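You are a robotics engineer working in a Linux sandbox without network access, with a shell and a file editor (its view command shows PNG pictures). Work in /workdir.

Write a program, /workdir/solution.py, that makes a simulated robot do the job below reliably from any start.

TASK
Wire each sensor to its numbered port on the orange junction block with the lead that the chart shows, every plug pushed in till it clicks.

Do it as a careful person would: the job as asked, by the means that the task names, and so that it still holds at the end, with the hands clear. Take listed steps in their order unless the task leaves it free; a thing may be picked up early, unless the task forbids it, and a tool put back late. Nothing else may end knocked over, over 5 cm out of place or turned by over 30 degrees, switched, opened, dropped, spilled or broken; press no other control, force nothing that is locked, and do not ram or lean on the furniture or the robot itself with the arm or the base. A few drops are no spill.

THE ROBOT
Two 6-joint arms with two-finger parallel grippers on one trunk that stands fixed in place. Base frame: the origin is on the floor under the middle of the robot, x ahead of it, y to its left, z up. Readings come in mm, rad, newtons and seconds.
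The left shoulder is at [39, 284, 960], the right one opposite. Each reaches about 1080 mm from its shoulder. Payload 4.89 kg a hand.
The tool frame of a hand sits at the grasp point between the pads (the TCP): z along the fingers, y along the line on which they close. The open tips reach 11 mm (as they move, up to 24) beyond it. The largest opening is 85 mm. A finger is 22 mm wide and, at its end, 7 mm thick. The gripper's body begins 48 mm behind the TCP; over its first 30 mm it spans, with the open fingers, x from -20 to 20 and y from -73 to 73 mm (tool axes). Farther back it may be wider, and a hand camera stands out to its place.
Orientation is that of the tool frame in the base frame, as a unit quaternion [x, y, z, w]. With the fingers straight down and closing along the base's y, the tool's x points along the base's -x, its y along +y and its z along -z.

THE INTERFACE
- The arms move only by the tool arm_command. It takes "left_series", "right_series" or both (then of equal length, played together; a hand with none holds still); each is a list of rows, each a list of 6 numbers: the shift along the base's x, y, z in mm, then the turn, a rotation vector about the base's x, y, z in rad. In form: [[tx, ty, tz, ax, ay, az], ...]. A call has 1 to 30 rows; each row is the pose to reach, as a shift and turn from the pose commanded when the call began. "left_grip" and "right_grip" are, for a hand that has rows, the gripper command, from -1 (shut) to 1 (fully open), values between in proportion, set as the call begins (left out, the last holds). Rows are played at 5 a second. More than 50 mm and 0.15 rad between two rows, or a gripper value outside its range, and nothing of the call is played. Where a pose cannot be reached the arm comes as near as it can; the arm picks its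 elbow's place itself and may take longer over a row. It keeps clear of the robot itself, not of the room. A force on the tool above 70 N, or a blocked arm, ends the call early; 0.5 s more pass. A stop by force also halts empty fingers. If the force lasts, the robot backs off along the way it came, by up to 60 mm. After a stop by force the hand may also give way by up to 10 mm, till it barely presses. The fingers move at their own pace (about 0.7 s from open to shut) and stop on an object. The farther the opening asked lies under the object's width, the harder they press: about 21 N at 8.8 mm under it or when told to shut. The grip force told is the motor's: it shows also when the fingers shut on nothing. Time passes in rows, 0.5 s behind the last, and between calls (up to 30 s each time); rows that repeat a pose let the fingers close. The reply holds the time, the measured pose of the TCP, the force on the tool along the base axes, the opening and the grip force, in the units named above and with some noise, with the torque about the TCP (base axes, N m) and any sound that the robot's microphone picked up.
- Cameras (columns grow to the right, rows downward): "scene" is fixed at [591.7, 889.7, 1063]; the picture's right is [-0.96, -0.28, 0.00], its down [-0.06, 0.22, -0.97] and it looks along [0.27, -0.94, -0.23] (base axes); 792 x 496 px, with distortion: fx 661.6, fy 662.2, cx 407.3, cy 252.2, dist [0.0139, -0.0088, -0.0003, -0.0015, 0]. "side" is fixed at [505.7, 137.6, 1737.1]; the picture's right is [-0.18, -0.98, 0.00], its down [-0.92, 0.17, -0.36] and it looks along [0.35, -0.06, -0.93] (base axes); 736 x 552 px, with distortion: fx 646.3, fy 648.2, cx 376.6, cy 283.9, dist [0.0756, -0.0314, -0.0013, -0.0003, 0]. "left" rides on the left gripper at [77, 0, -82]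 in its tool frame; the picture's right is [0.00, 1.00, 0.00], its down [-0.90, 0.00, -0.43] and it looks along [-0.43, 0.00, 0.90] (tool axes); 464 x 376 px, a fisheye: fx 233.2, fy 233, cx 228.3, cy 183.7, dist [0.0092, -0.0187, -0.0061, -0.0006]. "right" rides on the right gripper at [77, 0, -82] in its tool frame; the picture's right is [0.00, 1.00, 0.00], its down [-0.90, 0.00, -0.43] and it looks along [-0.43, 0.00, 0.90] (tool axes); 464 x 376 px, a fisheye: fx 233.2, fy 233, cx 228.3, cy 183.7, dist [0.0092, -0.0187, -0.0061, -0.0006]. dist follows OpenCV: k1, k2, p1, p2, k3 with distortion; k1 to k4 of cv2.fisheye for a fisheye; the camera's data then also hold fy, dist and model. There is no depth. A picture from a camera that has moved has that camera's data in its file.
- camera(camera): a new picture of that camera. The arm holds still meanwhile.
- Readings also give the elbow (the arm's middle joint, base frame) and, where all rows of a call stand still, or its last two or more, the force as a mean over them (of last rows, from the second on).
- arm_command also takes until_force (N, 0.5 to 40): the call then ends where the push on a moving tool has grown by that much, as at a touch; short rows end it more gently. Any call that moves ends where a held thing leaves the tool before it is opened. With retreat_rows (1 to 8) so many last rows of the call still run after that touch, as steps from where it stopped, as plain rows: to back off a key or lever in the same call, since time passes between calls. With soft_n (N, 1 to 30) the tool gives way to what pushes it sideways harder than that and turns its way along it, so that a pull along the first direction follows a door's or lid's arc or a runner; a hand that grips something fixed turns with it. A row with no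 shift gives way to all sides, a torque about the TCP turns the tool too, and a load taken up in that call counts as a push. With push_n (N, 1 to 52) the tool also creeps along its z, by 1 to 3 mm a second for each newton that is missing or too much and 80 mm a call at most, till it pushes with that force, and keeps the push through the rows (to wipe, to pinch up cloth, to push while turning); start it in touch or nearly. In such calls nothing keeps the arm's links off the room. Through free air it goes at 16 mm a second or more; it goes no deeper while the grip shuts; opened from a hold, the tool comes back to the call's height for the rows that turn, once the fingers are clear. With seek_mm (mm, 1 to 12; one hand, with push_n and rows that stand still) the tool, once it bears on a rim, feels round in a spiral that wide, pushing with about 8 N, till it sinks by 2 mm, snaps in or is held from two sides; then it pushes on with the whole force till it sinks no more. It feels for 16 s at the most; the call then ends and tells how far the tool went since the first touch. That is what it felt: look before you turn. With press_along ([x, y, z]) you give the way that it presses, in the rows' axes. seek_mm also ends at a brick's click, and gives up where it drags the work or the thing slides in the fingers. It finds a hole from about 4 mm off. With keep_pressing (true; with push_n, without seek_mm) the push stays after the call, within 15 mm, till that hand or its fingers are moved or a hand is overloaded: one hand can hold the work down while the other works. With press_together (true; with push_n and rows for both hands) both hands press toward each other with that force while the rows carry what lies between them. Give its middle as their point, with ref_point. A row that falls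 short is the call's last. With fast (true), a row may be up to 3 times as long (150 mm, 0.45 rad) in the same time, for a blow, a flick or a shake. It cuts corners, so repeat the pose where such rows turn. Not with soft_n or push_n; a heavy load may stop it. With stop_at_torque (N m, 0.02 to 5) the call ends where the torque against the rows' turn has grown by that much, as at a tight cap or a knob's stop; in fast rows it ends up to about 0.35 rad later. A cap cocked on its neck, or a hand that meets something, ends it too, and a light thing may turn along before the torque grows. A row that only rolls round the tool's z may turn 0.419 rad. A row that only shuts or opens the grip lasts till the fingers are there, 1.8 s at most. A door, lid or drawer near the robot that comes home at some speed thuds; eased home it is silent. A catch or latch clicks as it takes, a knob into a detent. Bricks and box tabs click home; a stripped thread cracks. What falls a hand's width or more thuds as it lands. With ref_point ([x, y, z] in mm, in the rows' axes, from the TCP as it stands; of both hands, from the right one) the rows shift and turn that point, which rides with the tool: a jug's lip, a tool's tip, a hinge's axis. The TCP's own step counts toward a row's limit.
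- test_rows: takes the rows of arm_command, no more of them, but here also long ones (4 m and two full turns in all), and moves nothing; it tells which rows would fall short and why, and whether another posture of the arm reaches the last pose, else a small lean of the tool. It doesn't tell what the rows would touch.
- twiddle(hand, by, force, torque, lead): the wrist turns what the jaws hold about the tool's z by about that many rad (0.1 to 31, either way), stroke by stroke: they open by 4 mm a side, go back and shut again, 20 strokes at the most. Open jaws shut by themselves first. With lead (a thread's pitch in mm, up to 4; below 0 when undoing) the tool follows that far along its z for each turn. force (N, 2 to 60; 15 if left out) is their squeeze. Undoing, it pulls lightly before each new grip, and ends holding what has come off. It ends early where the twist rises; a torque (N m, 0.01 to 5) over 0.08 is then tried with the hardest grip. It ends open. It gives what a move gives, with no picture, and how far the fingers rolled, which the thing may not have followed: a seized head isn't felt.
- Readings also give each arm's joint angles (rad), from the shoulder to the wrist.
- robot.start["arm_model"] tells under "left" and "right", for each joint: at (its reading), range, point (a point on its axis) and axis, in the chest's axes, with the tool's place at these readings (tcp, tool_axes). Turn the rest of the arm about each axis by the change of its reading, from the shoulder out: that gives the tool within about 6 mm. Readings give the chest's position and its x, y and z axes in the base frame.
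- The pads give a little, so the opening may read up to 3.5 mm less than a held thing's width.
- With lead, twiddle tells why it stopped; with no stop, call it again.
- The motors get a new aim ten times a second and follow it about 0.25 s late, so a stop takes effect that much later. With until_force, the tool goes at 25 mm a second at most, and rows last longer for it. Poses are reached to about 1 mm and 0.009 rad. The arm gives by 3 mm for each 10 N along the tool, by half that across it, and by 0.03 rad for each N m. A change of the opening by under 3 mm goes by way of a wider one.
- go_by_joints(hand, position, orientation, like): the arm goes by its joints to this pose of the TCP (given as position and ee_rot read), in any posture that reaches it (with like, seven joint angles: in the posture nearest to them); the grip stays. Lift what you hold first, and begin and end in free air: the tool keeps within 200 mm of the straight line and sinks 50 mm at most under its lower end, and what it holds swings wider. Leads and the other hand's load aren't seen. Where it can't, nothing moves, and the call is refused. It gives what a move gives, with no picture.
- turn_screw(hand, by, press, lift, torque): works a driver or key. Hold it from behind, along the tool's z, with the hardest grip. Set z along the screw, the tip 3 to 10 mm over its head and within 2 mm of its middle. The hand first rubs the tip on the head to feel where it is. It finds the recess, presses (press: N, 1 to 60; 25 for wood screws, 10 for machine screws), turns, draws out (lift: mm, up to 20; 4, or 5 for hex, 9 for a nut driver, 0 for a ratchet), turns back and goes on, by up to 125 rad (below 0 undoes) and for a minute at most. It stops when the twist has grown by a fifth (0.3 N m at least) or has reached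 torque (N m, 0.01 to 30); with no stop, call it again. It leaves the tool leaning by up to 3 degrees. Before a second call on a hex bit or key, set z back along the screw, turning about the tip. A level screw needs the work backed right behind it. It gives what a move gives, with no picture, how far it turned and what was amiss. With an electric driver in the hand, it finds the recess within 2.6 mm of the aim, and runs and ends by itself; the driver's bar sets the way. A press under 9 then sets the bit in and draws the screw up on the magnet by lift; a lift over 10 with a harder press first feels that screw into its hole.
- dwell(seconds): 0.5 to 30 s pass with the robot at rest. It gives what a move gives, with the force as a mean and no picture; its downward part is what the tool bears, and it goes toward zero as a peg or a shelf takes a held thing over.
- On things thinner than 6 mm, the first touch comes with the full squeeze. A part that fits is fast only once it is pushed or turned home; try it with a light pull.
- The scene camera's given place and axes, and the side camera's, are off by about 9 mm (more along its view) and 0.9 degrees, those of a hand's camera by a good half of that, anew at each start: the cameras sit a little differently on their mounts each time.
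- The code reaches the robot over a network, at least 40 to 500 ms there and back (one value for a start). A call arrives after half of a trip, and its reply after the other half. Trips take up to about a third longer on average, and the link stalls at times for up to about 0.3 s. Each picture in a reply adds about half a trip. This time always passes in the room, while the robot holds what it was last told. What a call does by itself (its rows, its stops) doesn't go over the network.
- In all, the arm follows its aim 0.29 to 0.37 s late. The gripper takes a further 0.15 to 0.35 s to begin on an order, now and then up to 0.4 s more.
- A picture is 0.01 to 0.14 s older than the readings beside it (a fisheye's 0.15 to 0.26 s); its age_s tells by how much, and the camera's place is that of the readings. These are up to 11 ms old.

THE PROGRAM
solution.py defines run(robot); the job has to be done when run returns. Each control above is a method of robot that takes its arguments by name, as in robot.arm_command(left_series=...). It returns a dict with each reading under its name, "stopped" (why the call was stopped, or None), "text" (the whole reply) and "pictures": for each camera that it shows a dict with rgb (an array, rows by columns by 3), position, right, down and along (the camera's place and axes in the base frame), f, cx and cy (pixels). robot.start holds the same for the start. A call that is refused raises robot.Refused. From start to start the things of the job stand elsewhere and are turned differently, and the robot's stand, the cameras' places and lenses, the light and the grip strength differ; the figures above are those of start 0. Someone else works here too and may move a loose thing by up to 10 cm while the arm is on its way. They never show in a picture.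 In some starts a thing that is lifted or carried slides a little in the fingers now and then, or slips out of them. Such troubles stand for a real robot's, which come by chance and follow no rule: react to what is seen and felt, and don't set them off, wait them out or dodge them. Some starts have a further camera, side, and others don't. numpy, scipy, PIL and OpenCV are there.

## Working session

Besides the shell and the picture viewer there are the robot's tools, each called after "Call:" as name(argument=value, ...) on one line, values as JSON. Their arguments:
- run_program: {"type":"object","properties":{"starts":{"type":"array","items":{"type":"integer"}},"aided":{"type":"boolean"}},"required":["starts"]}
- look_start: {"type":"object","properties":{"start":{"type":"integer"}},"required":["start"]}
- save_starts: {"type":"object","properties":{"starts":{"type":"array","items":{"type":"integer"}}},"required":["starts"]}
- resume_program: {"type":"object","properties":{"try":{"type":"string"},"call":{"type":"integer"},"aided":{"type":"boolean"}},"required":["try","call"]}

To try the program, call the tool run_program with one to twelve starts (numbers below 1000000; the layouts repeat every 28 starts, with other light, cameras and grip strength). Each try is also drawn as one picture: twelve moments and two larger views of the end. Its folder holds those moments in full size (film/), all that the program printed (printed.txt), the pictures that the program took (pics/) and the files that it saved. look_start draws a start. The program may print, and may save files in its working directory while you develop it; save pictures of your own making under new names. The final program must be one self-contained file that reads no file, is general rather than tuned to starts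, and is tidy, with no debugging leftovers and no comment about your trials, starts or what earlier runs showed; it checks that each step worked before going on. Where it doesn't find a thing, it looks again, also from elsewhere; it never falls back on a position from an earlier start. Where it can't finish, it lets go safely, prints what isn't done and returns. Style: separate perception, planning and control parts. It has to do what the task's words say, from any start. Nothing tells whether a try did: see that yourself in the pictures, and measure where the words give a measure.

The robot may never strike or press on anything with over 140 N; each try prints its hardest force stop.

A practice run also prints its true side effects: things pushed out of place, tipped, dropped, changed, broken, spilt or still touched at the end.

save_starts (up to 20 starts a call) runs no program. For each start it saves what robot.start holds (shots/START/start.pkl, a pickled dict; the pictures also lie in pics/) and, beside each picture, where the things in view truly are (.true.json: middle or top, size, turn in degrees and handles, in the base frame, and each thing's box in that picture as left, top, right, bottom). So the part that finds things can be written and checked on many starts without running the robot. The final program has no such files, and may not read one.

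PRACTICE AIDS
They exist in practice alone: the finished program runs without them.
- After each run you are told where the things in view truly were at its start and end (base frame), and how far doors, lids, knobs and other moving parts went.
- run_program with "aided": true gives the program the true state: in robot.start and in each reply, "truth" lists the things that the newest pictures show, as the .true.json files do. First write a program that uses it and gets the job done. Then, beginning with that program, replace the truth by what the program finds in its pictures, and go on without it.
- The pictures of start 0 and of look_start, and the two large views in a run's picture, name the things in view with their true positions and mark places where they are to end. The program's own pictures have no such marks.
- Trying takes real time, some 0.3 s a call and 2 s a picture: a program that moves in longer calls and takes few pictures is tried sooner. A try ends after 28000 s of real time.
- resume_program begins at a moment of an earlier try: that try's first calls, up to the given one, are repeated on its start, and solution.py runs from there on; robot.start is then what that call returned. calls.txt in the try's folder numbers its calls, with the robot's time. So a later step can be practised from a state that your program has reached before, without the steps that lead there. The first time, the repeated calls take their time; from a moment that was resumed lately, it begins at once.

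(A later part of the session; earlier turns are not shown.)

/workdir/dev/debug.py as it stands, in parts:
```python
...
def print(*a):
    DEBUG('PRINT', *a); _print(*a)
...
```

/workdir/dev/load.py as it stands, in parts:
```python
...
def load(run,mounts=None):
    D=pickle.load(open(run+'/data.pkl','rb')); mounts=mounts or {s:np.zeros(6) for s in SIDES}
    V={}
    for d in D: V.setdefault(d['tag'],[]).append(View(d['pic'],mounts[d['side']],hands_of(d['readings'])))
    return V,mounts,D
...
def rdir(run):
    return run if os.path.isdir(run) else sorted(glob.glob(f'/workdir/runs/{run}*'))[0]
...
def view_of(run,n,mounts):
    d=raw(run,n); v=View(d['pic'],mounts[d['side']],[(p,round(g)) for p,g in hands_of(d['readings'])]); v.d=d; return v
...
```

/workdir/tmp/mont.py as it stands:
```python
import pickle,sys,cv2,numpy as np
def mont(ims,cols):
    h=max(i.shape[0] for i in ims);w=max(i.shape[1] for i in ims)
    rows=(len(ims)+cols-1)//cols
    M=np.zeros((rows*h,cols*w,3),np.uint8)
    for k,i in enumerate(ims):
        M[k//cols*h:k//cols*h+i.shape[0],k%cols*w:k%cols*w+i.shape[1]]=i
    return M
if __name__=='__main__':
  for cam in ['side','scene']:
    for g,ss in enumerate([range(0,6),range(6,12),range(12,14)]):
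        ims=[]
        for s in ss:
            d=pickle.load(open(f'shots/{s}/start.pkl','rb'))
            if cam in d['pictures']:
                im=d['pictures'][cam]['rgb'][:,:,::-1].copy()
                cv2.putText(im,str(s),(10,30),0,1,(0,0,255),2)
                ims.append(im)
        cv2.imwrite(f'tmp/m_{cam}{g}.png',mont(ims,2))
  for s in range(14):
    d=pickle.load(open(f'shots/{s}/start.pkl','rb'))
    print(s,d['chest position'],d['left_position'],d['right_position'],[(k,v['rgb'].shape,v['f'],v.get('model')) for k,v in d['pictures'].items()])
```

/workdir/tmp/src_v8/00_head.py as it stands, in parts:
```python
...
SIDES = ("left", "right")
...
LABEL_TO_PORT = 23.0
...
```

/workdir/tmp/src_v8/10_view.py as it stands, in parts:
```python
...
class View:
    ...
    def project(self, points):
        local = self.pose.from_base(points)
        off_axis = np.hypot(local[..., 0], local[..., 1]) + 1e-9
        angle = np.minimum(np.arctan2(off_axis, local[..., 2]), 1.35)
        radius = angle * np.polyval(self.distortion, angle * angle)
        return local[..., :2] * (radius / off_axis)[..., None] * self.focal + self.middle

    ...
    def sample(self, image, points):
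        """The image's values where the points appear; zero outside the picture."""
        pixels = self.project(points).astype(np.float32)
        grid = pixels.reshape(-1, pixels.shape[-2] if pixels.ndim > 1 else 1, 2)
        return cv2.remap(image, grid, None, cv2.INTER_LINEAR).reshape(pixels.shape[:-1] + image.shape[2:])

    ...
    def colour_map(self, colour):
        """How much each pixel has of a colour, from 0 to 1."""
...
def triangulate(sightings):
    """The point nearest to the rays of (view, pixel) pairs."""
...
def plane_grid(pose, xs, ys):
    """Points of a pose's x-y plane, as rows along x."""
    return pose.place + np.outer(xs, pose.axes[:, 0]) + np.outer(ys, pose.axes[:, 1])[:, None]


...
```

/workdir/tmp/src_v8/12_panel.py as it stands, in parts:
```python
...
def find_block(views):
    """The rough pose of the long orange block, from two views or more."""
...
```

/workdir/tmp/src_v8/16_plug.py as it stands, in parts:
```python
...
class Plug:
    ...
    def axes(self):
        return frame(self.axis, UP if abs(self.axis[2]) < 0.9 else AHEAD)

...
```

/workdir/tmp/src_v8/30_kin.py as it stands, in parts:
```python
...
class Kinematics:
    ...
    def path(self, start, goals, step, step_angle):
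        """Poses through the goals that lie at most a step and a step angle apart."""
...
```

View /workdir/tmp/a.png

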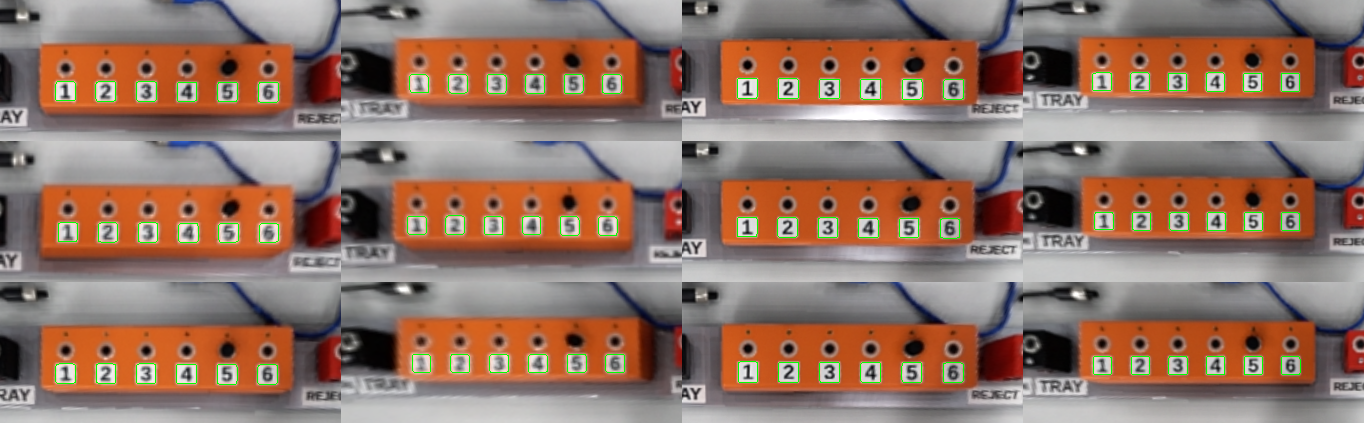

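```bash
cd /workdir && cat > tmp/t71b.py <<'E'
exec(open('/workdir/dev/load.py').read())
M=[]
for run in sorted(glob.glob('/workdir/runs/02[0-8]*')):
    fs=sorted(glob.glob(run+'/s[0-9]*.pkl'))
    if not fs: continue
    S=pickle.load(open(fs[0],'rb'))
    ns=sorted(int(os.path.basename(f)[1:-4]) for f in glob.glob(run+'/v*.pkl'))[:4]
    if ns[0]>3: continue
    mounts={s:np.zeros(6) for s in SIDES}
    views=[view_of(run,n,mounts) for n in ns]
    block=find_block(views)
    grid, rows = plane_grid(block, np.arange(-170.0, 171), np.arange(-70.0, 71)), []
    for view in views:
        orange = view.sample(view.colour_map("orange"), grid) > 0.5
        holes = ndimage.binary_fill_holes(orange) & ~orange
        patches, count = ndimage.label(ndimage.binary_opening(holes, np.ones((14, 14))))
        value = view.sample(view.rgb.min(axis=2), grid)
        labels = [grid[patches == i].mean(axis=0) for i in range(1, count + 1)
                  if (patches == i).sum() < 600 and np.median(value[patches == i]) > 0.45]
        labels.sort(key=lambda label: label @ block.axes[:, 0])
        rows.append([view.project(label + LABEL_TO_PORT * block.axes[:, 1]) for label in labels])
    count = max(map(len, rows))
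    whole = [(view, row) for view, row in zip(views, rows) if len(row) == count]
    ports = np.array([triangulate([(view, row[i]) for view, row in whole]) for i in range(count)])
    miss=max(np.linalg.norm(v.project(ports)-np.array(r),axis=1).max() for v,r in whole)
    true=S['panel'][1]
    err=max(np.linalg.norm(ports-t,axis=1).min() for t in true)
    print(os.path.basename(run),[len(r) for r in rows],'ptp %.1f dz %.1f miss %.1f err %.1f'%(np.ptp(ports[:,2]),ports[:,2].mean()-block.place[2],miss,err),S['mounts']['left'][:3].round(0),S['mounts']['right'][:3].round(0), 'z',true[:,2].mean().round(1),np.ptp(true[:,2]).round(1))
    M+=list(S['mounts'].values())
print(np.std(M,axis=0),np.abs(M).max(axis=0))
E
python3 tmp/t71b.py 2>&1 | tail -75
```

```text
023_start56 [6, 6, 6, 6] ptp 0.8 dz -6.6 miss 2.7 err 9.4 [2. 6. 5.] [1. 1. 4.] z 780.7 0.1
023_start57 [6, 6, 6, 6] ptp 1.1 dz -7.5 miss 1.6 err 7.7 [ 1.  3. -1.] [-4.  2.  1.] z 780.4 0.1
023_start58 [6, 6, 6, 6] ptp 1.1 dz -8.8 miss 3.3 err 5.6 [ 1. -4.  3.] [3. 3. 3.] z 780.9 0.3
023_start59 [6, 6, 6, 6] ptp 9.1 dz -7.6 miss 3.5 err 7.1 [ 0.  1. 11.] [ 2. -4. -3.] z 780.1 0.8
023_start60 [6, 6, 6, 6] ptp 4.8 dz -6.2 miss 3.3 err 5.7 [-4. -2.  5.] [-5.  6. -1.] z 779.9 0.5
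023_start61 [6, 6, 6, 6] ptp 4.4 dz -6.5 miss 3.4 err 3.8 [ 2. -2. -0.] [ 4. -0.  6.] z 779.8 0.1
023_start62 [6, 6, 6, 6] ptp 2.5 dz -6.7 miss 5.9 err 12.4 [ 3. -3. -3.] [ 5.  5. -5.] z 780.6 0.7
023_start63 [6, 6, 6, 6] ptp 4.1 dz -7.9 miss 2.1 err 10.2 [2. 1. 5.] [-6.  0. -4.] z 780.3 0.2
023_start64 [6, 6, 6, 6] ptp 1.2 dz -6.2 miss 1.9 err 3.6 [-3.  3.  2.] [ 1. -3.  8.] z 780.3 0.1
023_start65 [6, 6, 6, 6] ptp 5.3 dz -7.1 miss 1.5 err 7.5 [ 0. -1.  5.] [-3. -4. -3.] z 780.3 0.6
023_start66 [6, 6, 6, 6] ptp 5.5 dz -6.3 miss 5.1 err 11.0 [ 2. -8. 10.] [-1. -2.  5.] z 780.7 0.9
023_start67 [6, 6, 6, 6] ptp 5.1 dz -7.6 miss 4.0 err 10.8 [-8. -2. -4.] [ 1. -2.  4.] z 781.0 0.2
024_start58 [6, 5, 6, 5] ptp 1.0 dz -3.0 miss 0.3 err 5.7 [ 1. -4.  3.] [3. 3. 3.] z 780.9 0.3
025_start15 [6, 6, 6, 6] ptp 9.4 dz -6.7 miss 2.1 err 10.5 [ 2. -4. 11.] [4. 4. 1.] z 780.3 1.0
025_start17 [6, 6, 6, 6] ptp 2.3 dz -6.4 miss 1.1 err 7.3 [-3. -1. -3.] [ 2. -2.  1.] z 780.4 0.7
025_start18 [6, 6, 6, 6] ptp 3.5 dz -6.7 miss 5.0 err 13.2 [-4.  2.  3.] [ 4.  1. -3.] z 780.9 0.4
025_start21 [6, 6, 6, 6] ptp 1.4 dz -6.6 miss 2.2 err 5.4 [ 1. -4. -3.] [-1. -2.  1.] z 780.6 1.8
026_start26 [6, 6, 6, 6] ptp 1.0 dz -7.4 miss 2.4 err 7.2 [-2.  0. -4.] [ 0.  4. -1.] z 780.6 0.3
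026_start27 [6, 6, 6, 6] ptp 6.1 dz -7.8 miss 3.1 err 8.9 [ 1.  1. -5.] [-1.  6.  8.] z 780.5 0.4
026_start43 [6, 6, 6, 6] ptp 7.5 dz -6.7 miss 1.4 err 5.6 [-0.  0.  4.] [-1.  2. -7.] z 780.4 0.5
026_start53 [6, 6, 6, 6] ptp 1.0 dz -4.9 miss 1.5 err 13.0 [-0. -0. -6.] [ 3. -2. -7.] z 780.0 0.6
026_start77 [6, 6, 6, 6] ptp 1.3 dz -8.2 miss 4.3 err 18.2 [ 2. -3.  4.] [-1. -4.  7.] z 779.9 0.3
027_start77 [5, 6, 5, 6] ptp 1.6 dz -9.8 miss 0.6 err 11.1 [ 2. -3.  4.] [-1. -4.  7.] z 779.9 0.3
028_start102 [6, 6, 6, 6] ptp 0.3 dz -6.6 miss 5.2 err 17.7 [ -2.  -8. -16.] [ -1.   2. -15.] z 780.0 0.3
028_start105 [6, 6, 6, 6] ptp 4.5 dz -6.8 miss 3.8 err 14.2 [-2.  0. -7.] [3. 3. 1.] z 780.3 0.4
028_start133 [6, 6, 6, 6] ptp 5.4 dz -6.8 miss 3.7 err 6.6 [-5.  1.  2.] [ 5. -1.  9.] z 780.1 0.6
028_start54 [6, 6, 6, 6] ptp 2.2 dz -7.6 miss 5.6 err 5.8 [ 2. 11. -5.] [-1. -4. -1.] z 780.0 0.1
028_start55 [6, 6, 6, 6] ptp 1.8 dz -7.9 miss 1.7 err 2.8 [-2.  2. -4.] [-3.  1. -5.] z 780.2 0.8
028_start71 [6, 6, 6, 6] ptp 15.8 dz -7.4 miss 4.5 err 14.2 [-2. -3. 17.] [ 4. -1. -7.] z 780.2 0.3
028_start73 [6, 6, 6, 6] ptp 2.5 dz -7.2 miss 2.9 err 7.9 [2. 2. 8.] [ 5. -2.  5.] z 779.8 0.3
028_start74 [6, 6, 6, 6] ptp 5.2 dz -6.9 miss 4.4 err 10.0 [-0. -4. -8.] [ 2.  4. -2.] z 780.0 0.6
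028_start81 [6, 6, 6, 6] ptp 8.9 dz -5.5 miss 2.2 err 8.4 [-1. -2.  3.] [-1.  1. -3.] z 779.8 0.4
028_start82 [6, 6, 6, 6] ptp 1.3 dz -6.8 miss 3.0 err 7.8 [-2.  1. -4.] [ 3. -1. -5.] z 780.8 0.3
028_start83 [6, 6, 6, 6] ptp 4.2 dz -7.8 miss 4.0 err 3.7 [-1. -5.  3.] [2. 2. 8.] z 780.5 0.4
028_start99 [6, 6, 6, 6] ptp 0.9 dz -6.5 miss 3.9 err 12.1 [5. 6. 3.] [-1. -2.  1.] z 780.4 0.4
[2.78 3.43 5.92 0.01 0.01 0.01] [ 8.05 10.82 16.82  0.02  0.02  0.02]
```

```bash
cd /workdir && grep -H "Looking again" runs/0*/printed.txt | cut -c1-150; ls -d runs/0* | wc -l; grep -n "bla" runs/028_start82/log.txt | grep STEP; sed -n '41,56p' runs/028_start82/log.txt | cut -c1-220; cat > tmp/t82.py <<'E'
exec(open('/workdir/dev/load.py').read())
run=rdir('028_start82'); last={}
for n in sorted(int(os.path.basename(f)[1:-4]) for f in glob.glob(run+'/v*.pkl')):
    d=pickle.load(open(f'{run}/v{n:03d}.pkl','rb'))
    for t in d['truth'] or []:
        if 'plug' in t['name'] and 790<t['centre'][2]<805:
            k=t['name']; z=t['centre'][2]
            k=(k,round(t['centre'][1]/20))
            if abs(last.get(k,0)-z)>0.5: print(n,k,t['centre'],t['tilt']); last[k]=z
E
python3 tmp/t82.py
```

```text
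runs/009_start3/printed.txt:Looking again: 0 rows are seen on the chart, and 5 sensors.
runs/009_start3/printed.txt:Looking again: 0 rows are seen on the chart, and 5 sensors.
runs/009_start3/printed.txt:Looking again: 0 rows are seen on the chart, and 5 sensors.
runs/009_start3/printed.txt:Looking again: 0 rows are seen on the chart, and 5 sensors.
runs/028_start71/printed.txt:Looking again: the views disagree on the ports.
runs/028_start71/printed.txt:Looking again: the views disagree on the ports.
121
30:[142 354s] STEP left bla(-171,110,0;-116)0.67 PLUG IN 174 cost 0.0 at 33 open 26 pitch 45 yaw 0 roll 0
42:[198 520s] STEP left bla(-182,86,0;102)0.70 PLUG IN -100 cost 0.0 at 33 open 26 pitch 45 yaw 0 roll -0
[198 520s] survey 8 pur(126,213,0;97)0.68 pur(132,168,0;97)0.65 bla(-182,86,0;102)0.70 gre(284,94,0;116)0.68 gre(265,134,0;116)0.58 yel(-77,211,0;-91)0.62 yel(-58,90,0;-101)0.61
[198 520s] STEP left bla(-182,86,0;102)0.70 PLUG IN -100 cost 0.0 at 33 open 26 pitch 45 yaw 0 roll -0
[202 540s] close 0.76 bla(-182,87,0;102)0.72 err [-1.  -0.7  0.9] tilt 90/90 ang 0
[204 544s] close 0.72 bla(-182,87,0;102)0.72 err [-0.8 -0.7  0.9] tilt 90/90 ang 0
[205 545s] grip cost 0.0 at 33 open 26 pitch 45 yaw 0 roll -0
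[206 547s] landed [ 0.57 -0.32 -0.9 ] [ 0.4 -0.1  0.7]
[207 549s] gap 14.4 33.7 [ 0.01  0.12 -0.21]
[219 591s] held 0.83 dtip [0.86 0.24 0.18] dang 0.9 prior err [-0.3 -0.2  0.3] tilt 0/1 ang 0 seen err [ 0.2 -0.1  0.5] tilt 1/1 ang 1 F [ 0.4 -0.2  0.1]
[226 611s] low [-1.47  0.74  3.05] [0.8 0.2 0.1]
[228 614s] touch [ 1.03 -0.06 -3.75] [1.5 0.1 1. ]
[229 614s] heard snap
[229 617s] push 11.41 [-1.29  0.66 10.46] ['snap']
[249 663s] survey 8 pur(126,213,0;97)0.67 pur(131,168,0;98)0.65 gre(283,94,0;115)0.69 gre(264,134,0;116)0.60 yel(-47,130,0;-84)0.64 yel(-73,212,0;-77)0.60
[249 663s] STEP left yel(-47,130,0;-84)0.64 PLUG IN -240 cost 0.0 at 33 open 26 pitch 45 yaw 0 roll 0
[253 682s] close 0.92 yel(-47,130,0;-84)0.71 err [-1.1  0.8  0.9] tilt 90/90 ang 0
[255 685s] close 0.95 yel(-47,131,0;-84)0.77 err [-1.1  0.8  0.9] tilt 90/90 ang 0
74 ('blue plug', -11) [750.0, -211.0, 797.0] 1
132 ('blue plug', -4) [750.0, -70.0, 797.0] 1
188 ('black plug', -7) [750.0, -145.0, 797.0] 1
239 ('black plug', 6) [750.0, 130.0, 797.0] 1
293 ('yellow plug', 14) [750.0, 270.0, 797.0] 1
346 ('yellow plug', 4) [750.0, 90.0, 796.0] 0
405 ('green plug', 10) [749.0, 204.0, 797.0] 2
445 ('blue plug', -10) [750.0, -210.0, 797.0] 0
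483 ('yellow plug', 4) [750.0, 90.0, 797.0] 0
483 ('black plug', 6) [751.0, 130.0, 799.0] 1
504 ('green plug', 0) [750.0, 10.0, 797.0] 0
560 ('purple plug', -14) [750.0, -275.0, 797.0] 1
611 ('purple plug', 2) [750.0, 50.0, 797.0] 1
```

```bash
cd /workdir && cat > tmp/t82b.py <<'E'
exec(open('/workdir/dev/load.py').read())
run=rdir('028_start82'); last=None
for n in sorted(int(os.path.basename(f)[1:-4]) for f in glob.glob(run+'/v*.pkl')):
    d=pickle.load(open(f'{run}/v{n:03d}.pkl','rb'))
    for t in d['truth'] or []:
        if t['name']=='black plug' and t['centre'][1]>100 and n>230:
            s=str({k:v for k,v in t.items() if k not in('box','boxes')})
            if s!=last: print(n,s); last=s
E
python3 tmp/t82b.py | cut -c1-300; awk -F'[[ ]' '$2>=415 && $2<=505' runs/028_start82/log.txt | cut -c1-200; sed -n '464,482p' runs/028_start82/calls.txt | cut -c1-220
```

```text
239 {'name': 'black plug', 'centre': [750.0, 130.0, 797.0], 'size': [14.0, 14.0, 55.0], 'yaw': 135.0, 'tilt': 1, 'foot_top_z': [769.0, 824.0]}
445 {'name': 'black plug', 'centre': [750.0, 130.0, 797.0], 'size': [14.0, 14.0, 55.0], 'yaw': 135.0, 'tilt': 0, 'foot_top_z': [769.0, 824.0]}
461 {'name': 'black plug', 'centre': [750.0, 130.0, 797.0], 'size': [14.0, 14.0, 55.0], 'yaw': 135.0, 'tilt': 1, 'foot_top_z': [769.0, 824.0]}
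483 {'name': 'black plug', 'centre': [751.0, 130.0, 799.0], 'size': [14.0, 14.0, 55.0], 'yaw': 133.0, 'tilt': 1, 'foot_top_z': [771.0, 827.0]}
[415 1147s] survey 8 pur(126,213,0;98)0.65 pur(131,168,0;97)0.65 gre(164,113,0;-88)0.62
[415 1147s] STEP right gre(164,113,0;-88)0.62 LAY DOWN 20 cost 4.1 at 79 open 26 pitch 106 yaw 0 roll 0
[420 1170s] grip cost 4.1 at 79 open 26 pitch 106 yaw 0 roll 0
[421 1171s] landed [ 1.17 -0.57 -0.64] [ 0.2 -0.4  0. ]
[422 1173s] gap 3.1 33.3 [-0.02  0.15  0.06]
[426 1188s] lay gre(-40,156,28;-54)0.00 err [ 156.3 -133.9  -20.7] tilt 108/2 ang 107
[455 1273s] survey 8 pur(126,213,0;97)0.67 pur(131,168,0;97)0.67 gre(-14,142,0;-70)0.65
[455 1273s] STEP left gre(-14,142,0;-70)0.65 PLUG IN 20 cost 5.5 at 33 open 30 pitch 55 yaw 11 roll 0 NUDGE
[459 1300s] close 0.86 gre(-14,142,0;-70)0.70 err [-0.7  0.8  0.9] tilt 90/90 ang 1
[461 1311s] close 0.96 gre(-14,142,0;-70)0.77 err [-0.6  0.7  0.9] tilt 90/90 ang 1
[462 1312s] grip cost 5.3 at 33 open 32 pitch 45 yaw 17 roll 0 NUDGE
[463 1314s] landed [0.79 0.36 1.15] [-2.1  0.3  1.2]
[465 1317s] landed [ 0.21 -0.15 -0.65] [-5.   1.6  3.1]
[467 1319s] landed [0.3  0.16 1.5 ] [-3.5  0.3  6.4]
[468 1321s] gap 14.3 33.8 [-7.65  2.99  8.26]
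[484 1374s] held 0.74 dtip [ 0.51 -0.25 -3.07] dang 0.9 prior err [-0.8 -0.1  3.8] tilt 0/1 ang 0 seen err [-0.3  0.1  0.7] tilt 1/1 ang 1 F [ 0.3  0.  -0.4]
[491 1394s] low [-0.83  0.73  2.64] [ 0.9  0.1 -0.4]
[493 1397s] touch [ 0.64 -0.38 -3.59] [0.2 0.5 0.2]
[494 1397s] heard snap
[494 1400s] push 11.5 [-1.43  0.73 10.3 ] ['snap']
464 1316.0 s arm_command
465 1317.0 s arm_command
466 1318.2 s arm_command
467 1319.2 s arm_command
468 1321.1 s arm_command
469 1322.1 s arm_command
470 1326.9 s arm_command
471 1331.5 s arm_command
472 1336.4 s arm_command
473 1341.0 s arm_command
474 1345.7 s arm_command
475 1350.3 s arm_command
476 1354.9 s arm_command
477 1359.6 s arm_command
478 1360.6 s arm_command
479 1365.8 s arm_command
480 1366.7 s arm_command
481 1371.3 s arm_command
482 1374.2 s arm_command
```

```bash
cd /workdir && cat src/16_plug.py
```

```text
# ---- Plugs and cables ----------------------------------------------------------------

LIKELY, SURE = 0.3, 0.48
TRACE_STEP = 8.0


@dataclass(eq=False)
class Plug:
    """A plug with its axis toward the tip. `cable` holds points of its cable, a trace step apart.

    Of a seated plug, `rise` is how far above its seat it last appeared."""
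    colour: str
    middle: np.ndarray
    axis: np.ndarray
    likeness: float = 0.0
    cable: np.ndarray = field(default_factory=lambda: np.empty((0, 3)))
    rise: float = None

    def point(self, from_tip):
        return self.middle + np.multiply.outer(PLUG_LENGTH / 2 - from_tip, self.axis)

    @property
    def tip(self):
        return self.point(0.0)

    @property
    def axes(self):
        return frame(self.axis, UP if abs(self.axis[2]) < 0.9 else AHEAD)

    def rings(self, from_tip, radius):
        """Points round the plug's axis at some distances from its tip."""
        return joined(self.point(np.asarray(from_tip))[:, None] + ring_points([radius], 8) @ self.axes.T)

    def to_base(self, pose):
        return Plug(self.colour, pose.to_base(self.middle), pose.axes @ self.axis, self.likeness)

    def from_base(self, pose):
        return Plug(self.colour, pose.from_base(self.middle), self.axis @ pose.axes, self.likeness)


def seated_plug(colour, socket):
    return Plug(colour, socket + (PLUG_LENGTH / 2 - PIN_END) * UP, -UP)


def presence(views, plug):
    """How surely the views show a plug at its place, from 0 to 1. Other cables may hide a good part of it."""
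    body = plug.point(np.arange(NUT_END + 3, PLUG_LENGTH + 1, 2.0))
    shares = [np.percentile(view.sample(view.colour_map(plug.colour), body), 75)
              for view in views if view.shows(body).all()]
    DEBUG_THERE(plug, shares)  # DEV
    return np.mean(shares) if shares else 0.5


def plug_pattern():
    """Spots on and beside a plug, as rows of: distance from the tip, radius there, offset to the side,
    and the weights with which the lead's colour and black speak for a plug at that spot."""
    def spots(lengths, radius, offsets, colour, black):
        cells = [(length, radius, s * offset) for length, offset, s in product(lengths, offsets, (-1, 1))]
        return [(*cell, colour / len(cells), black / len(cells)) for cell in cells]

    body, relief, pin = (27, 31, 35, 39, 43), (50, 53, 56), (1.6, 4.5, 7)
    return np.array(
        spots(body, PLUG_RADIUS, (1.5, 4.0), 0.20, 0)
        + spots(body, PLUG_RADIUS, (5.7,), 0.20, 0)
        + spots(body, 0, (8.3, 9.5), -0.36, 0)
        + spots((NUT_END + 1.4,), PLUG_RADIUS, (1.5, 4.5), 0.14, 0)
        + spots((NUT_END - 1.4, NUT_END - 4), PLUG_RADIUS, (1.5, 4.5), -0.22, 0)
        + spots(relief, 3.6, (2.3,), 0.14, 0)
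        + spots(relief, 0, (5.2,), -0.14, 0)
        + spots(pin, PIN_RADIUS, (0.8, 2.7), 0, 0.24)
        + spots((PIN_END - 1.4,), PLUG_RADIUS, (1.5,), 0, 0.08)
        + spots((PIN_END + 1.6, PIN_END + 5), PLUG_RADIUS, (1.5,), -0.05, -0.10)
        + spots(pin[:2], 0, (5.4,), 0, -0.14)
        + spots((-3.0,), 0, (1.5,), -0.05, -0.08))


PLUG_PATTERN = plug_pattern()


def pattern_points(middles, axes, sights):
    """Where the pattern's spots lie for each of many plugs, seen along the given sight lines."""
    from_tip, radius, offset = PLUG_PATTERN.T[:3]
    sideways = unit(np.cross(axes, sights))
    local = np.column_stack([PLUG_LENGTH / 2 - from_tip, offset, np.sqrt(np.maximum(radius ** 2 - offset ** 2, 0))])
    return middles[:, None] + local @ np.stack([axes, sideways, np.cross(axes, sideways)], axis=1)


def plug_likeness(view, maps, middles, axes, weights=PLUG_PATTERN[:, 3:]):
    """How much each of many plugs agrees with a view's maps of the lead's colour and of black."""
    values = view.sample(maps, pattern_points(middles, axes, middles - view.pose.place))
    return (values * weights).sum(axis=(1, 2))


def plug_maps(view, colour):
    return np.dstack([view.colour_map(colour), view.colour_map("black")])


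def shown_weights(view, plug):
    """The pattern's weights, less those of the spots that a hand hides."""
    points = pattern_points(plug.middle[None], plug.axis[None], plug.middle - view.pose.place)[0]
    return PLUG_PATTERN[:, 3:] * view.shows(points)[:, None]


def climb(score, spread, rounds=9, count=160):
    """The offsets from zero that give the highest score, by sampling ever closer round the best ones."""
    random = np.random.default_rng(0)
    best, shape = np.zeros(len(spread)), np.diag(np.square(spread))
    for _ in range(rounds):
        offsets = np.vstack([best, random.multivariate_normal(best, shape, count)])
        leaders = offsets[np.argsort(-score(offsets))[:count // 10]]
        shape = 0.25 * shape + 0.75 * (leaders - best).T @ (leaders - best) / len(leaders)
        best = leaders[:count // 20].mean(axis=0)
    return best


def fit_plug(views, plug, resting_height):
    """The plug near a guess that agrees best with the views: flat on the table, unless they speak against that."""
    outline = plug.point(np.array([2.0, NUT_END, BODY_END]))
    views = [view for view in views if view.shows(outline).all()]
    if not views:
        return Plug(plug.colour, plug.middle, plug.axis)
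    sights = np.array([plug.middle - view.pose.place for view in views])
    shares = (1 - (unit(sights) @ plug.axis) ** 2) / np.linalg.norm(sights, axis=1)
    looks = [(view, plug_maps(view, plug.colour), share * shown_weights(view, plug))
             for view, share in zip(views, shares / shares.sum())]
    across = plug.axes[:, :2]

    def free(offsets):
        middles, axes = plug.middle + offsets[:, :3], unit(plug.axis + offsets[:, 3:] @ across.T)
        middles[:, 2] = np.maximum(middles[:, 2], resting_height + 16 * np.abs(axes[:, 2]))
        return middles, axes

    def flat(offsets):
        sight = sights[np.argmax(shares)]
        middle = plug.middle + sight * (resting_height - plug.middle[2]) / sight[2]
        return middle + level(offsets), unit(level(plug.axis + offsets[:, 2:] * across[:, 1]))

    def best(poses, spread):
        def likeness(offsets):
            return sum(plug_likeness(view, maps, *poses(offsets), weights) for view, maps, weights in looks)

        top = climb(likeness, spread)[None]
        middles, axes = poses(top)
        return Plug(plug.colour, middles[0], axes[0], float(likeness(top)[0]))

    lying, raised = best(flat, [2.5, 2.5, 0.12]), best(free, [2.5, 2.5, 3.0, 0.2, 0.12])
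    return raised if len(views) > 1 and raised.likeness > lying.likeness + 0.05 else lying


def seat_rise(views, plug):
    """How far above its seat a seated plug appears. Only a change of this, seen from the same places, is exact."""
    rises, from_tip = np.arange(-3.0, 12.0, 0.25), PLUG_PATTERN[:, :1]
    middles, axes = plug.middle + np.outer(rises, UP), np.tile(plug.axis, (len(rises), 1))
    likeness = sum(plug_likeness(view, plug_maps(view, plug.colour), middles, axes,
                                 shown_weights(view, plug) * (from_tip > NUT_END - 5))
                   * np.linalg.norm(level(unit(plug.middle - view.pose.place))) ** 2 for view in views)
    return rises[np.argmax(likeness)]


def fit_held_plug(own_view, side_view, hand, held):
    """The plug between the fingers, in the tool frame, from the hand's own camera and one at its side."""
    across, expected_tip = np.cross(LEFTWARD, held.axis), held.tip
    own_weights = PLUG_PATTERN[:, 3:] * ((PLUG_PATTERN[:, 1] > 0) | (PLUG_PATTERN[:, 0] < PIN_END))[:, None]
    maps = [plug_maps(view, held.colour) for view in (own_view, side_view)]
    for spread in ([4.5, 2.5, 0.15, 1.0, 0.07], [1.0, 1.0, 0.05, 0.4, 0.025]):
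        weights = [own_weights, shown_weights(side_view, held.to_base(hand))]

        def poses(offsets, start=held):
            return (start.middle + offsets[:, [0, 1, 3]] @ np.array([start.axis, across, LEFTWARD]),
                    unit(start.axis + offsets[:, [2, 4]] @ np.array([across, LEFTWARD])))

        def likeness(offsets):
            middles, axes = poses(offsets)
            return sum(plug_likeness(view, both, hand.to_base(middles), axes @ hand.axes.T, weight)
                       for view, both, weight in zip((own_view, side_view), maps, weights))

        def score(offsets):
            middles, axes = poses(offsets)
            slips = np.linalg.norm(middles + PLUG_LENGTH / 2 * axes - expected_tip, axis=1)
            return likeness(offsets) - 0.025 * np.clip(slips - 1, 0, 6)

        top = climb(score, spread, rounds=12, count=300)[None]
        middles, axes = poses(top)
        held = Plug(held.colour, middles[0], axes[0], float(likeness(top)[0] / np.maximum(weights, 0).sum()))
    return held


def plug_guesses(view, others, colour, bench):
    """Plugs that one view suggests: level ones at the thick spots of the colour, at the height the others bear out."""
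    maps, *other_maps = (plug_maps(each, colour) * each.clear[..., None] for each in (view, *others))
    floor = Pose(bench.panel.block.place + UP * (PLUG_RADIUS - SOCKET_HEIGHT), bench.panel.block.axes)
    grid = plane_grid(floor, np.arange(-700.0, 700, 2), np.arange(-220.0, 440, 2))
    thickness = cv2.GaussianBlur(view.sample(maps[..., 0], grid), (0, 0), 2.0)
    spots = peaks(thickness - cv2.GaussianBlur(thickness, (0, 0), 6.0), 7, 0.25)[:40]
    headings = ring_points([1.0], 30)[0]
    axes = np.repeat(headings, 4, axis=0)
    ahead = axes * np.tile([1.0, 5.0, 9.0, 13.0], len(headings))[:, None]
    rises = np.arange(0.0, 70, 2.5)
    for row, column in spots:
        middles = grid[row, column] + ahead
        likeness = plug_likeness(view, maps, middles, axes)
        best = np.argmax(likeness)
        if likeness[best] < 0.22:
            continue
        sight = view.pose.place - middles[best]
        places = middles[best] + np.outer(rises, sight / sight[2])
        support = sum(np.maximum(plug_likeness(other, both, places, np.tile(axes[best], (len(rises), 1))), 0)
                      for other, both in zip(others, other_maps))
        yield Plug(colour, places[np.argmax(support - 0.001 * rises)], axes[best], likeness[best])


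def find_plugs(views, colour, bench):
    """The loose plugs of a colour, the surest first."""
    guesses = [guess for view in views
               for guess in plug_guesses(view, [other for other in views if other is not view], colour, bench)]
    tried, found = [], []
    for guess in sorted(guesses, key=lambda plug: -plug.likeness):
        if len(tried) < 8 and bench.is_free(guess.point(GRIP_SPOT)) and not any(
                np.linalg.norm(guess.middle - old.middle) < 7 and guess.axis @ old.axis > 0.9 for old in tried):
            tried.append(guess)
    for plug in sorted((fit_plug(views, guess, bench.plug_height) for guess in tried), key=lambda p: -p.likeness):
        if (plug.likeness > LIKELY and all(np.linalg.norm(plug.middle - old.middle) > 12 for old in found)
                and all(np.linalg.norm(plug.middle - seated.middle) > 30 for seated in bench.seated_of(colour))):
            found.append(plug)
    return found


def cable_maps(view, colour, plugs):
    """A view's map of a cable's colour, and one of where that counts: not on the hands, on the lead's own plugs
    or where another plug may hide the cable."""
    own, others, amount = view.clear.copy(), view.clear.copy(), view.colour_map(colour)
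    for plug in plugs:
        view.blank(own if plug.colour == colour else others, plug.rings([0.0, BODY_END + 2], PLUG_RADIUS + 2))
    return np.dstack([np.sqrt(cv2.GaussianBlur(amount, (0, 0), 0.7)), own * np.maximum(others, amount)])


def cable_support(views, maps, points):
    """How well the views agree that a cable runs through each point. Far ones may miss it; one is not enough."""
    amounts, shown = np.moveaxis([view.sample(both, points) for view, both in zip(views, maps)], -1, 0)
    nearness = [ramp(np.linalg.norm(points - view.pose.place, axis=-1), 750, 400) for view in views]
    amounts, weights = amounts * (shown > 0.5), np.maximum(amounts, nearness) * (shown > 0.5)
    return ((amounts - 0.27 * weights).sum(axis=0) - 0.73 * amounts.max(axis=0) - 0.1) / (weights.sum(axis=0) + 1)


def trace_cable(views, plug, bench):
    """The course of a cable from a plug on: the smooth line on which the views agree best, as far as they show it.

    If both ends of the lead are known, it is followed to its middle. The search goes further, to bridge a gap."""
    table_height = bench.panel.table_height
    count = int((0.53 if len(bench.ends_of(plug.colour)) > 1 else 1.0) * CABLE_LENGTH / TRACE_STEP)
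    maps = [cable_maps(view, plug.colour, bench.plugs) for view in views]
    bends = joined([np.zeros(3), ring_points([0.09, 0.22, 0.4, 0.65], 8)])
    kinks = joined([np.zeros(3), ring_points([1.1, 2.1], 6)]) @ plug.axes.T
    paths, directions = np.tile(plug.point(PLUG_LENGTH), (len(kinks), 1, 1)), turn(kinks) @ -plug.axis
    totals = -0.25 * np.linalg.norm(kinks, axis=1, keepdims=True)
    for _ in range(count + 7):
        sideways = unit(np.cross(directions, UP + 0.01 * AHEAD))
        axes = np.stack([sideways, np.cross(directions, sideways), directions], axis=1)
        points = paths[:, -1, None] + TRACE_STEP * unit(directions[:, None] + bends @ axes)
        points[..., 2] = np.maximum(points[..., 2], table_height + CABLE_RADIUS)
        support = cable_support(views, maps, points)
        apart = np.linalg.norm((paths[:, -1:] - paths[:, :-4]) * [1.0, 1.0, 0.5], axis=-1)
        support[apart.min(axis=1, initial=np.inf) < 11] = -0.1
        lying = points[..., 2] < table_height + 3
        scores = totals[:, -1:] + support - 0.35 * np.square(bends).sum(axis=1) + 0.04 * lying
        order = np.argsort(-scores.ravel())
        points = points.reshape(-1, 3)
        kept = order[np.sort(np.unique(np.rint(points[order] / 2.2), axis=0, return_index=True)[1])[:200]]
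        parents = kept // len(bends)
        directions = unit(points[kept] - paths[parents, -1])
        paths = np.concatenate([paths[parents], points[kept, None]], axis=1)
        totals = np.column_stack([totals[parents], scores.ravel()[kept]])
    return paths[0, :min(count, np.argmax(totals[0])) + 1]


def cable_points(cables):
    """The points of several traced cables, filled in to one for every 2 mm."""
    return joined(np.linspace(cable[:-1], cable[1:], int(TRACE_STEP / 2), endpoint=False) for cable in cables)


def area_distance(plugs, points):
    """How far points lie, seen from above, outside the area that some plugs and their cables span."""
    corners = joined([*(plug.tip for plug in plugs), *(plug.cable for plug in plugs)])
    hull = cv2.convexHull(corners[:, :2].astype(np.float32))
    return np.array([-cv2.pointPolygonTest(hull, (float(x), float(y)), True) for x, y, _ in joined([points])])


def passes_under(plug, lead, least_depth):
    """Whether a plug or its cable lies under the cable of another lead, given as its plugs."""
    own = joined([plug.point(np.arange(0.0, PLUG_LENGTH, 3)), cable_points([plug.cable])])
    offsets = cable_points(end.cable for end in lead)[:, None] - own
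    return bool(np.any((np.linalg.norm(offsets[..., :2], axis=-1) < 3) & (offsets[..., 2] > least_depth)))


@dataclass
class Bench:
    """What is known of the things on the table. The doubtful plugs are seated ones that may not be quite home."""
    panel: Panel
    chart: Chart
    seated: list = field(default_factory=list)
    loose: list = field(default_factory=list)
    doubtful: list = field(default_factory=list)

    @property
    def plugs(self):
        return self.seated + self.loose

    def seated_of(self, colour):
        return [plug for plug in self.seated if plug.colour == colour]

    def loose_of(self, colour):
        return [plug for plug in self.loose if plug.colour == colour]

    def ends_of(self, colour):
        return self.seated_of(colour) + self.loose_of(colour)

    @property
    def loops(self):
        """The two plugs of each wired lead."""
        return [self.seated_of(wire.colour) for wire in self.chart.wires if not self.open_sockets(wire)]

    def open_sockets(self, wire):
        return [socket for socket in wire.sockets
                if all(np.linalg.norm(level(plug.middle - socket)) > 10 for plug in self.seated)]

    @property
    def missing(self):
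        """The number of plugs that are not accounted for."""
        return 2 * len(self.chart.wires) - len(self.plugs)

    def check_seats(self, views, tugged):
        """Forget the plugs that have left their sockets. Doubt those that stand in theirs without a click and,
        after a tug, those that may have risen."""
        seats = [seated_plug(wire.colour, socket) for wire in self.chart.wires for socket in self.open_sockets(wire)]
        unheard = [plug for plug in seats if presence(views, plug) > 0.75]
        self.seated = [plug for plug in self.seated if presence(views, plug) > 0.45] + unheard
        doubted, self.doubtful = self.doubtful + unheard, []
        for plug in self.seated:
            before, plug.rise = plug.rise, seat_rise(views, plug)
            if plug in doubted or (tugged and (before is None or plug.rise - before > 1.4)):
                self.doubtful.append(plug)

    def trace_cables(self, views):
        for plug in self.plugs:
            plug.cable = trace_cable(views, plug, self)

    @property
    def plug_height(self):
        return self.panel.table_height + PLUG_RADIUS

    @property
    def housings(self):
        """Boxes round the block, its caps, the sensors and the plate under them."""
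        def box(place, shift, half):
            return Box(Pose(place + axes @ shift, axes), np.array(half, float))

        block, axes = self.panel.block, self.panel.block.axes
        along = block.from_base(self.panel.sockets)[:, 0]
        return [box(block.place, (0, -7, -20), (BLOCK_LENGTH / 2, 31, 20)),
                box(block.place, ((along.min() + along.max()) / 2, -17, -40), (np.ptp(along) / 2 + 58, 48, 6)),
                *(box(cap, (0, 0, 5), (8, 8, 5)) for cap in self.panel.caps),
                *(box(socket, (0, -6, -20), (15, 22, 20)) for socket in self.panel.sensors.values())]

    def is_free(self, points):
        """Whether points lie outside the housings and the chart."""
        clear = [box.distance(points) > 1.5 for box in self.housings]
        return np.all(clear, axis=0) & (self.chart.board.distance(points) > 4)
```

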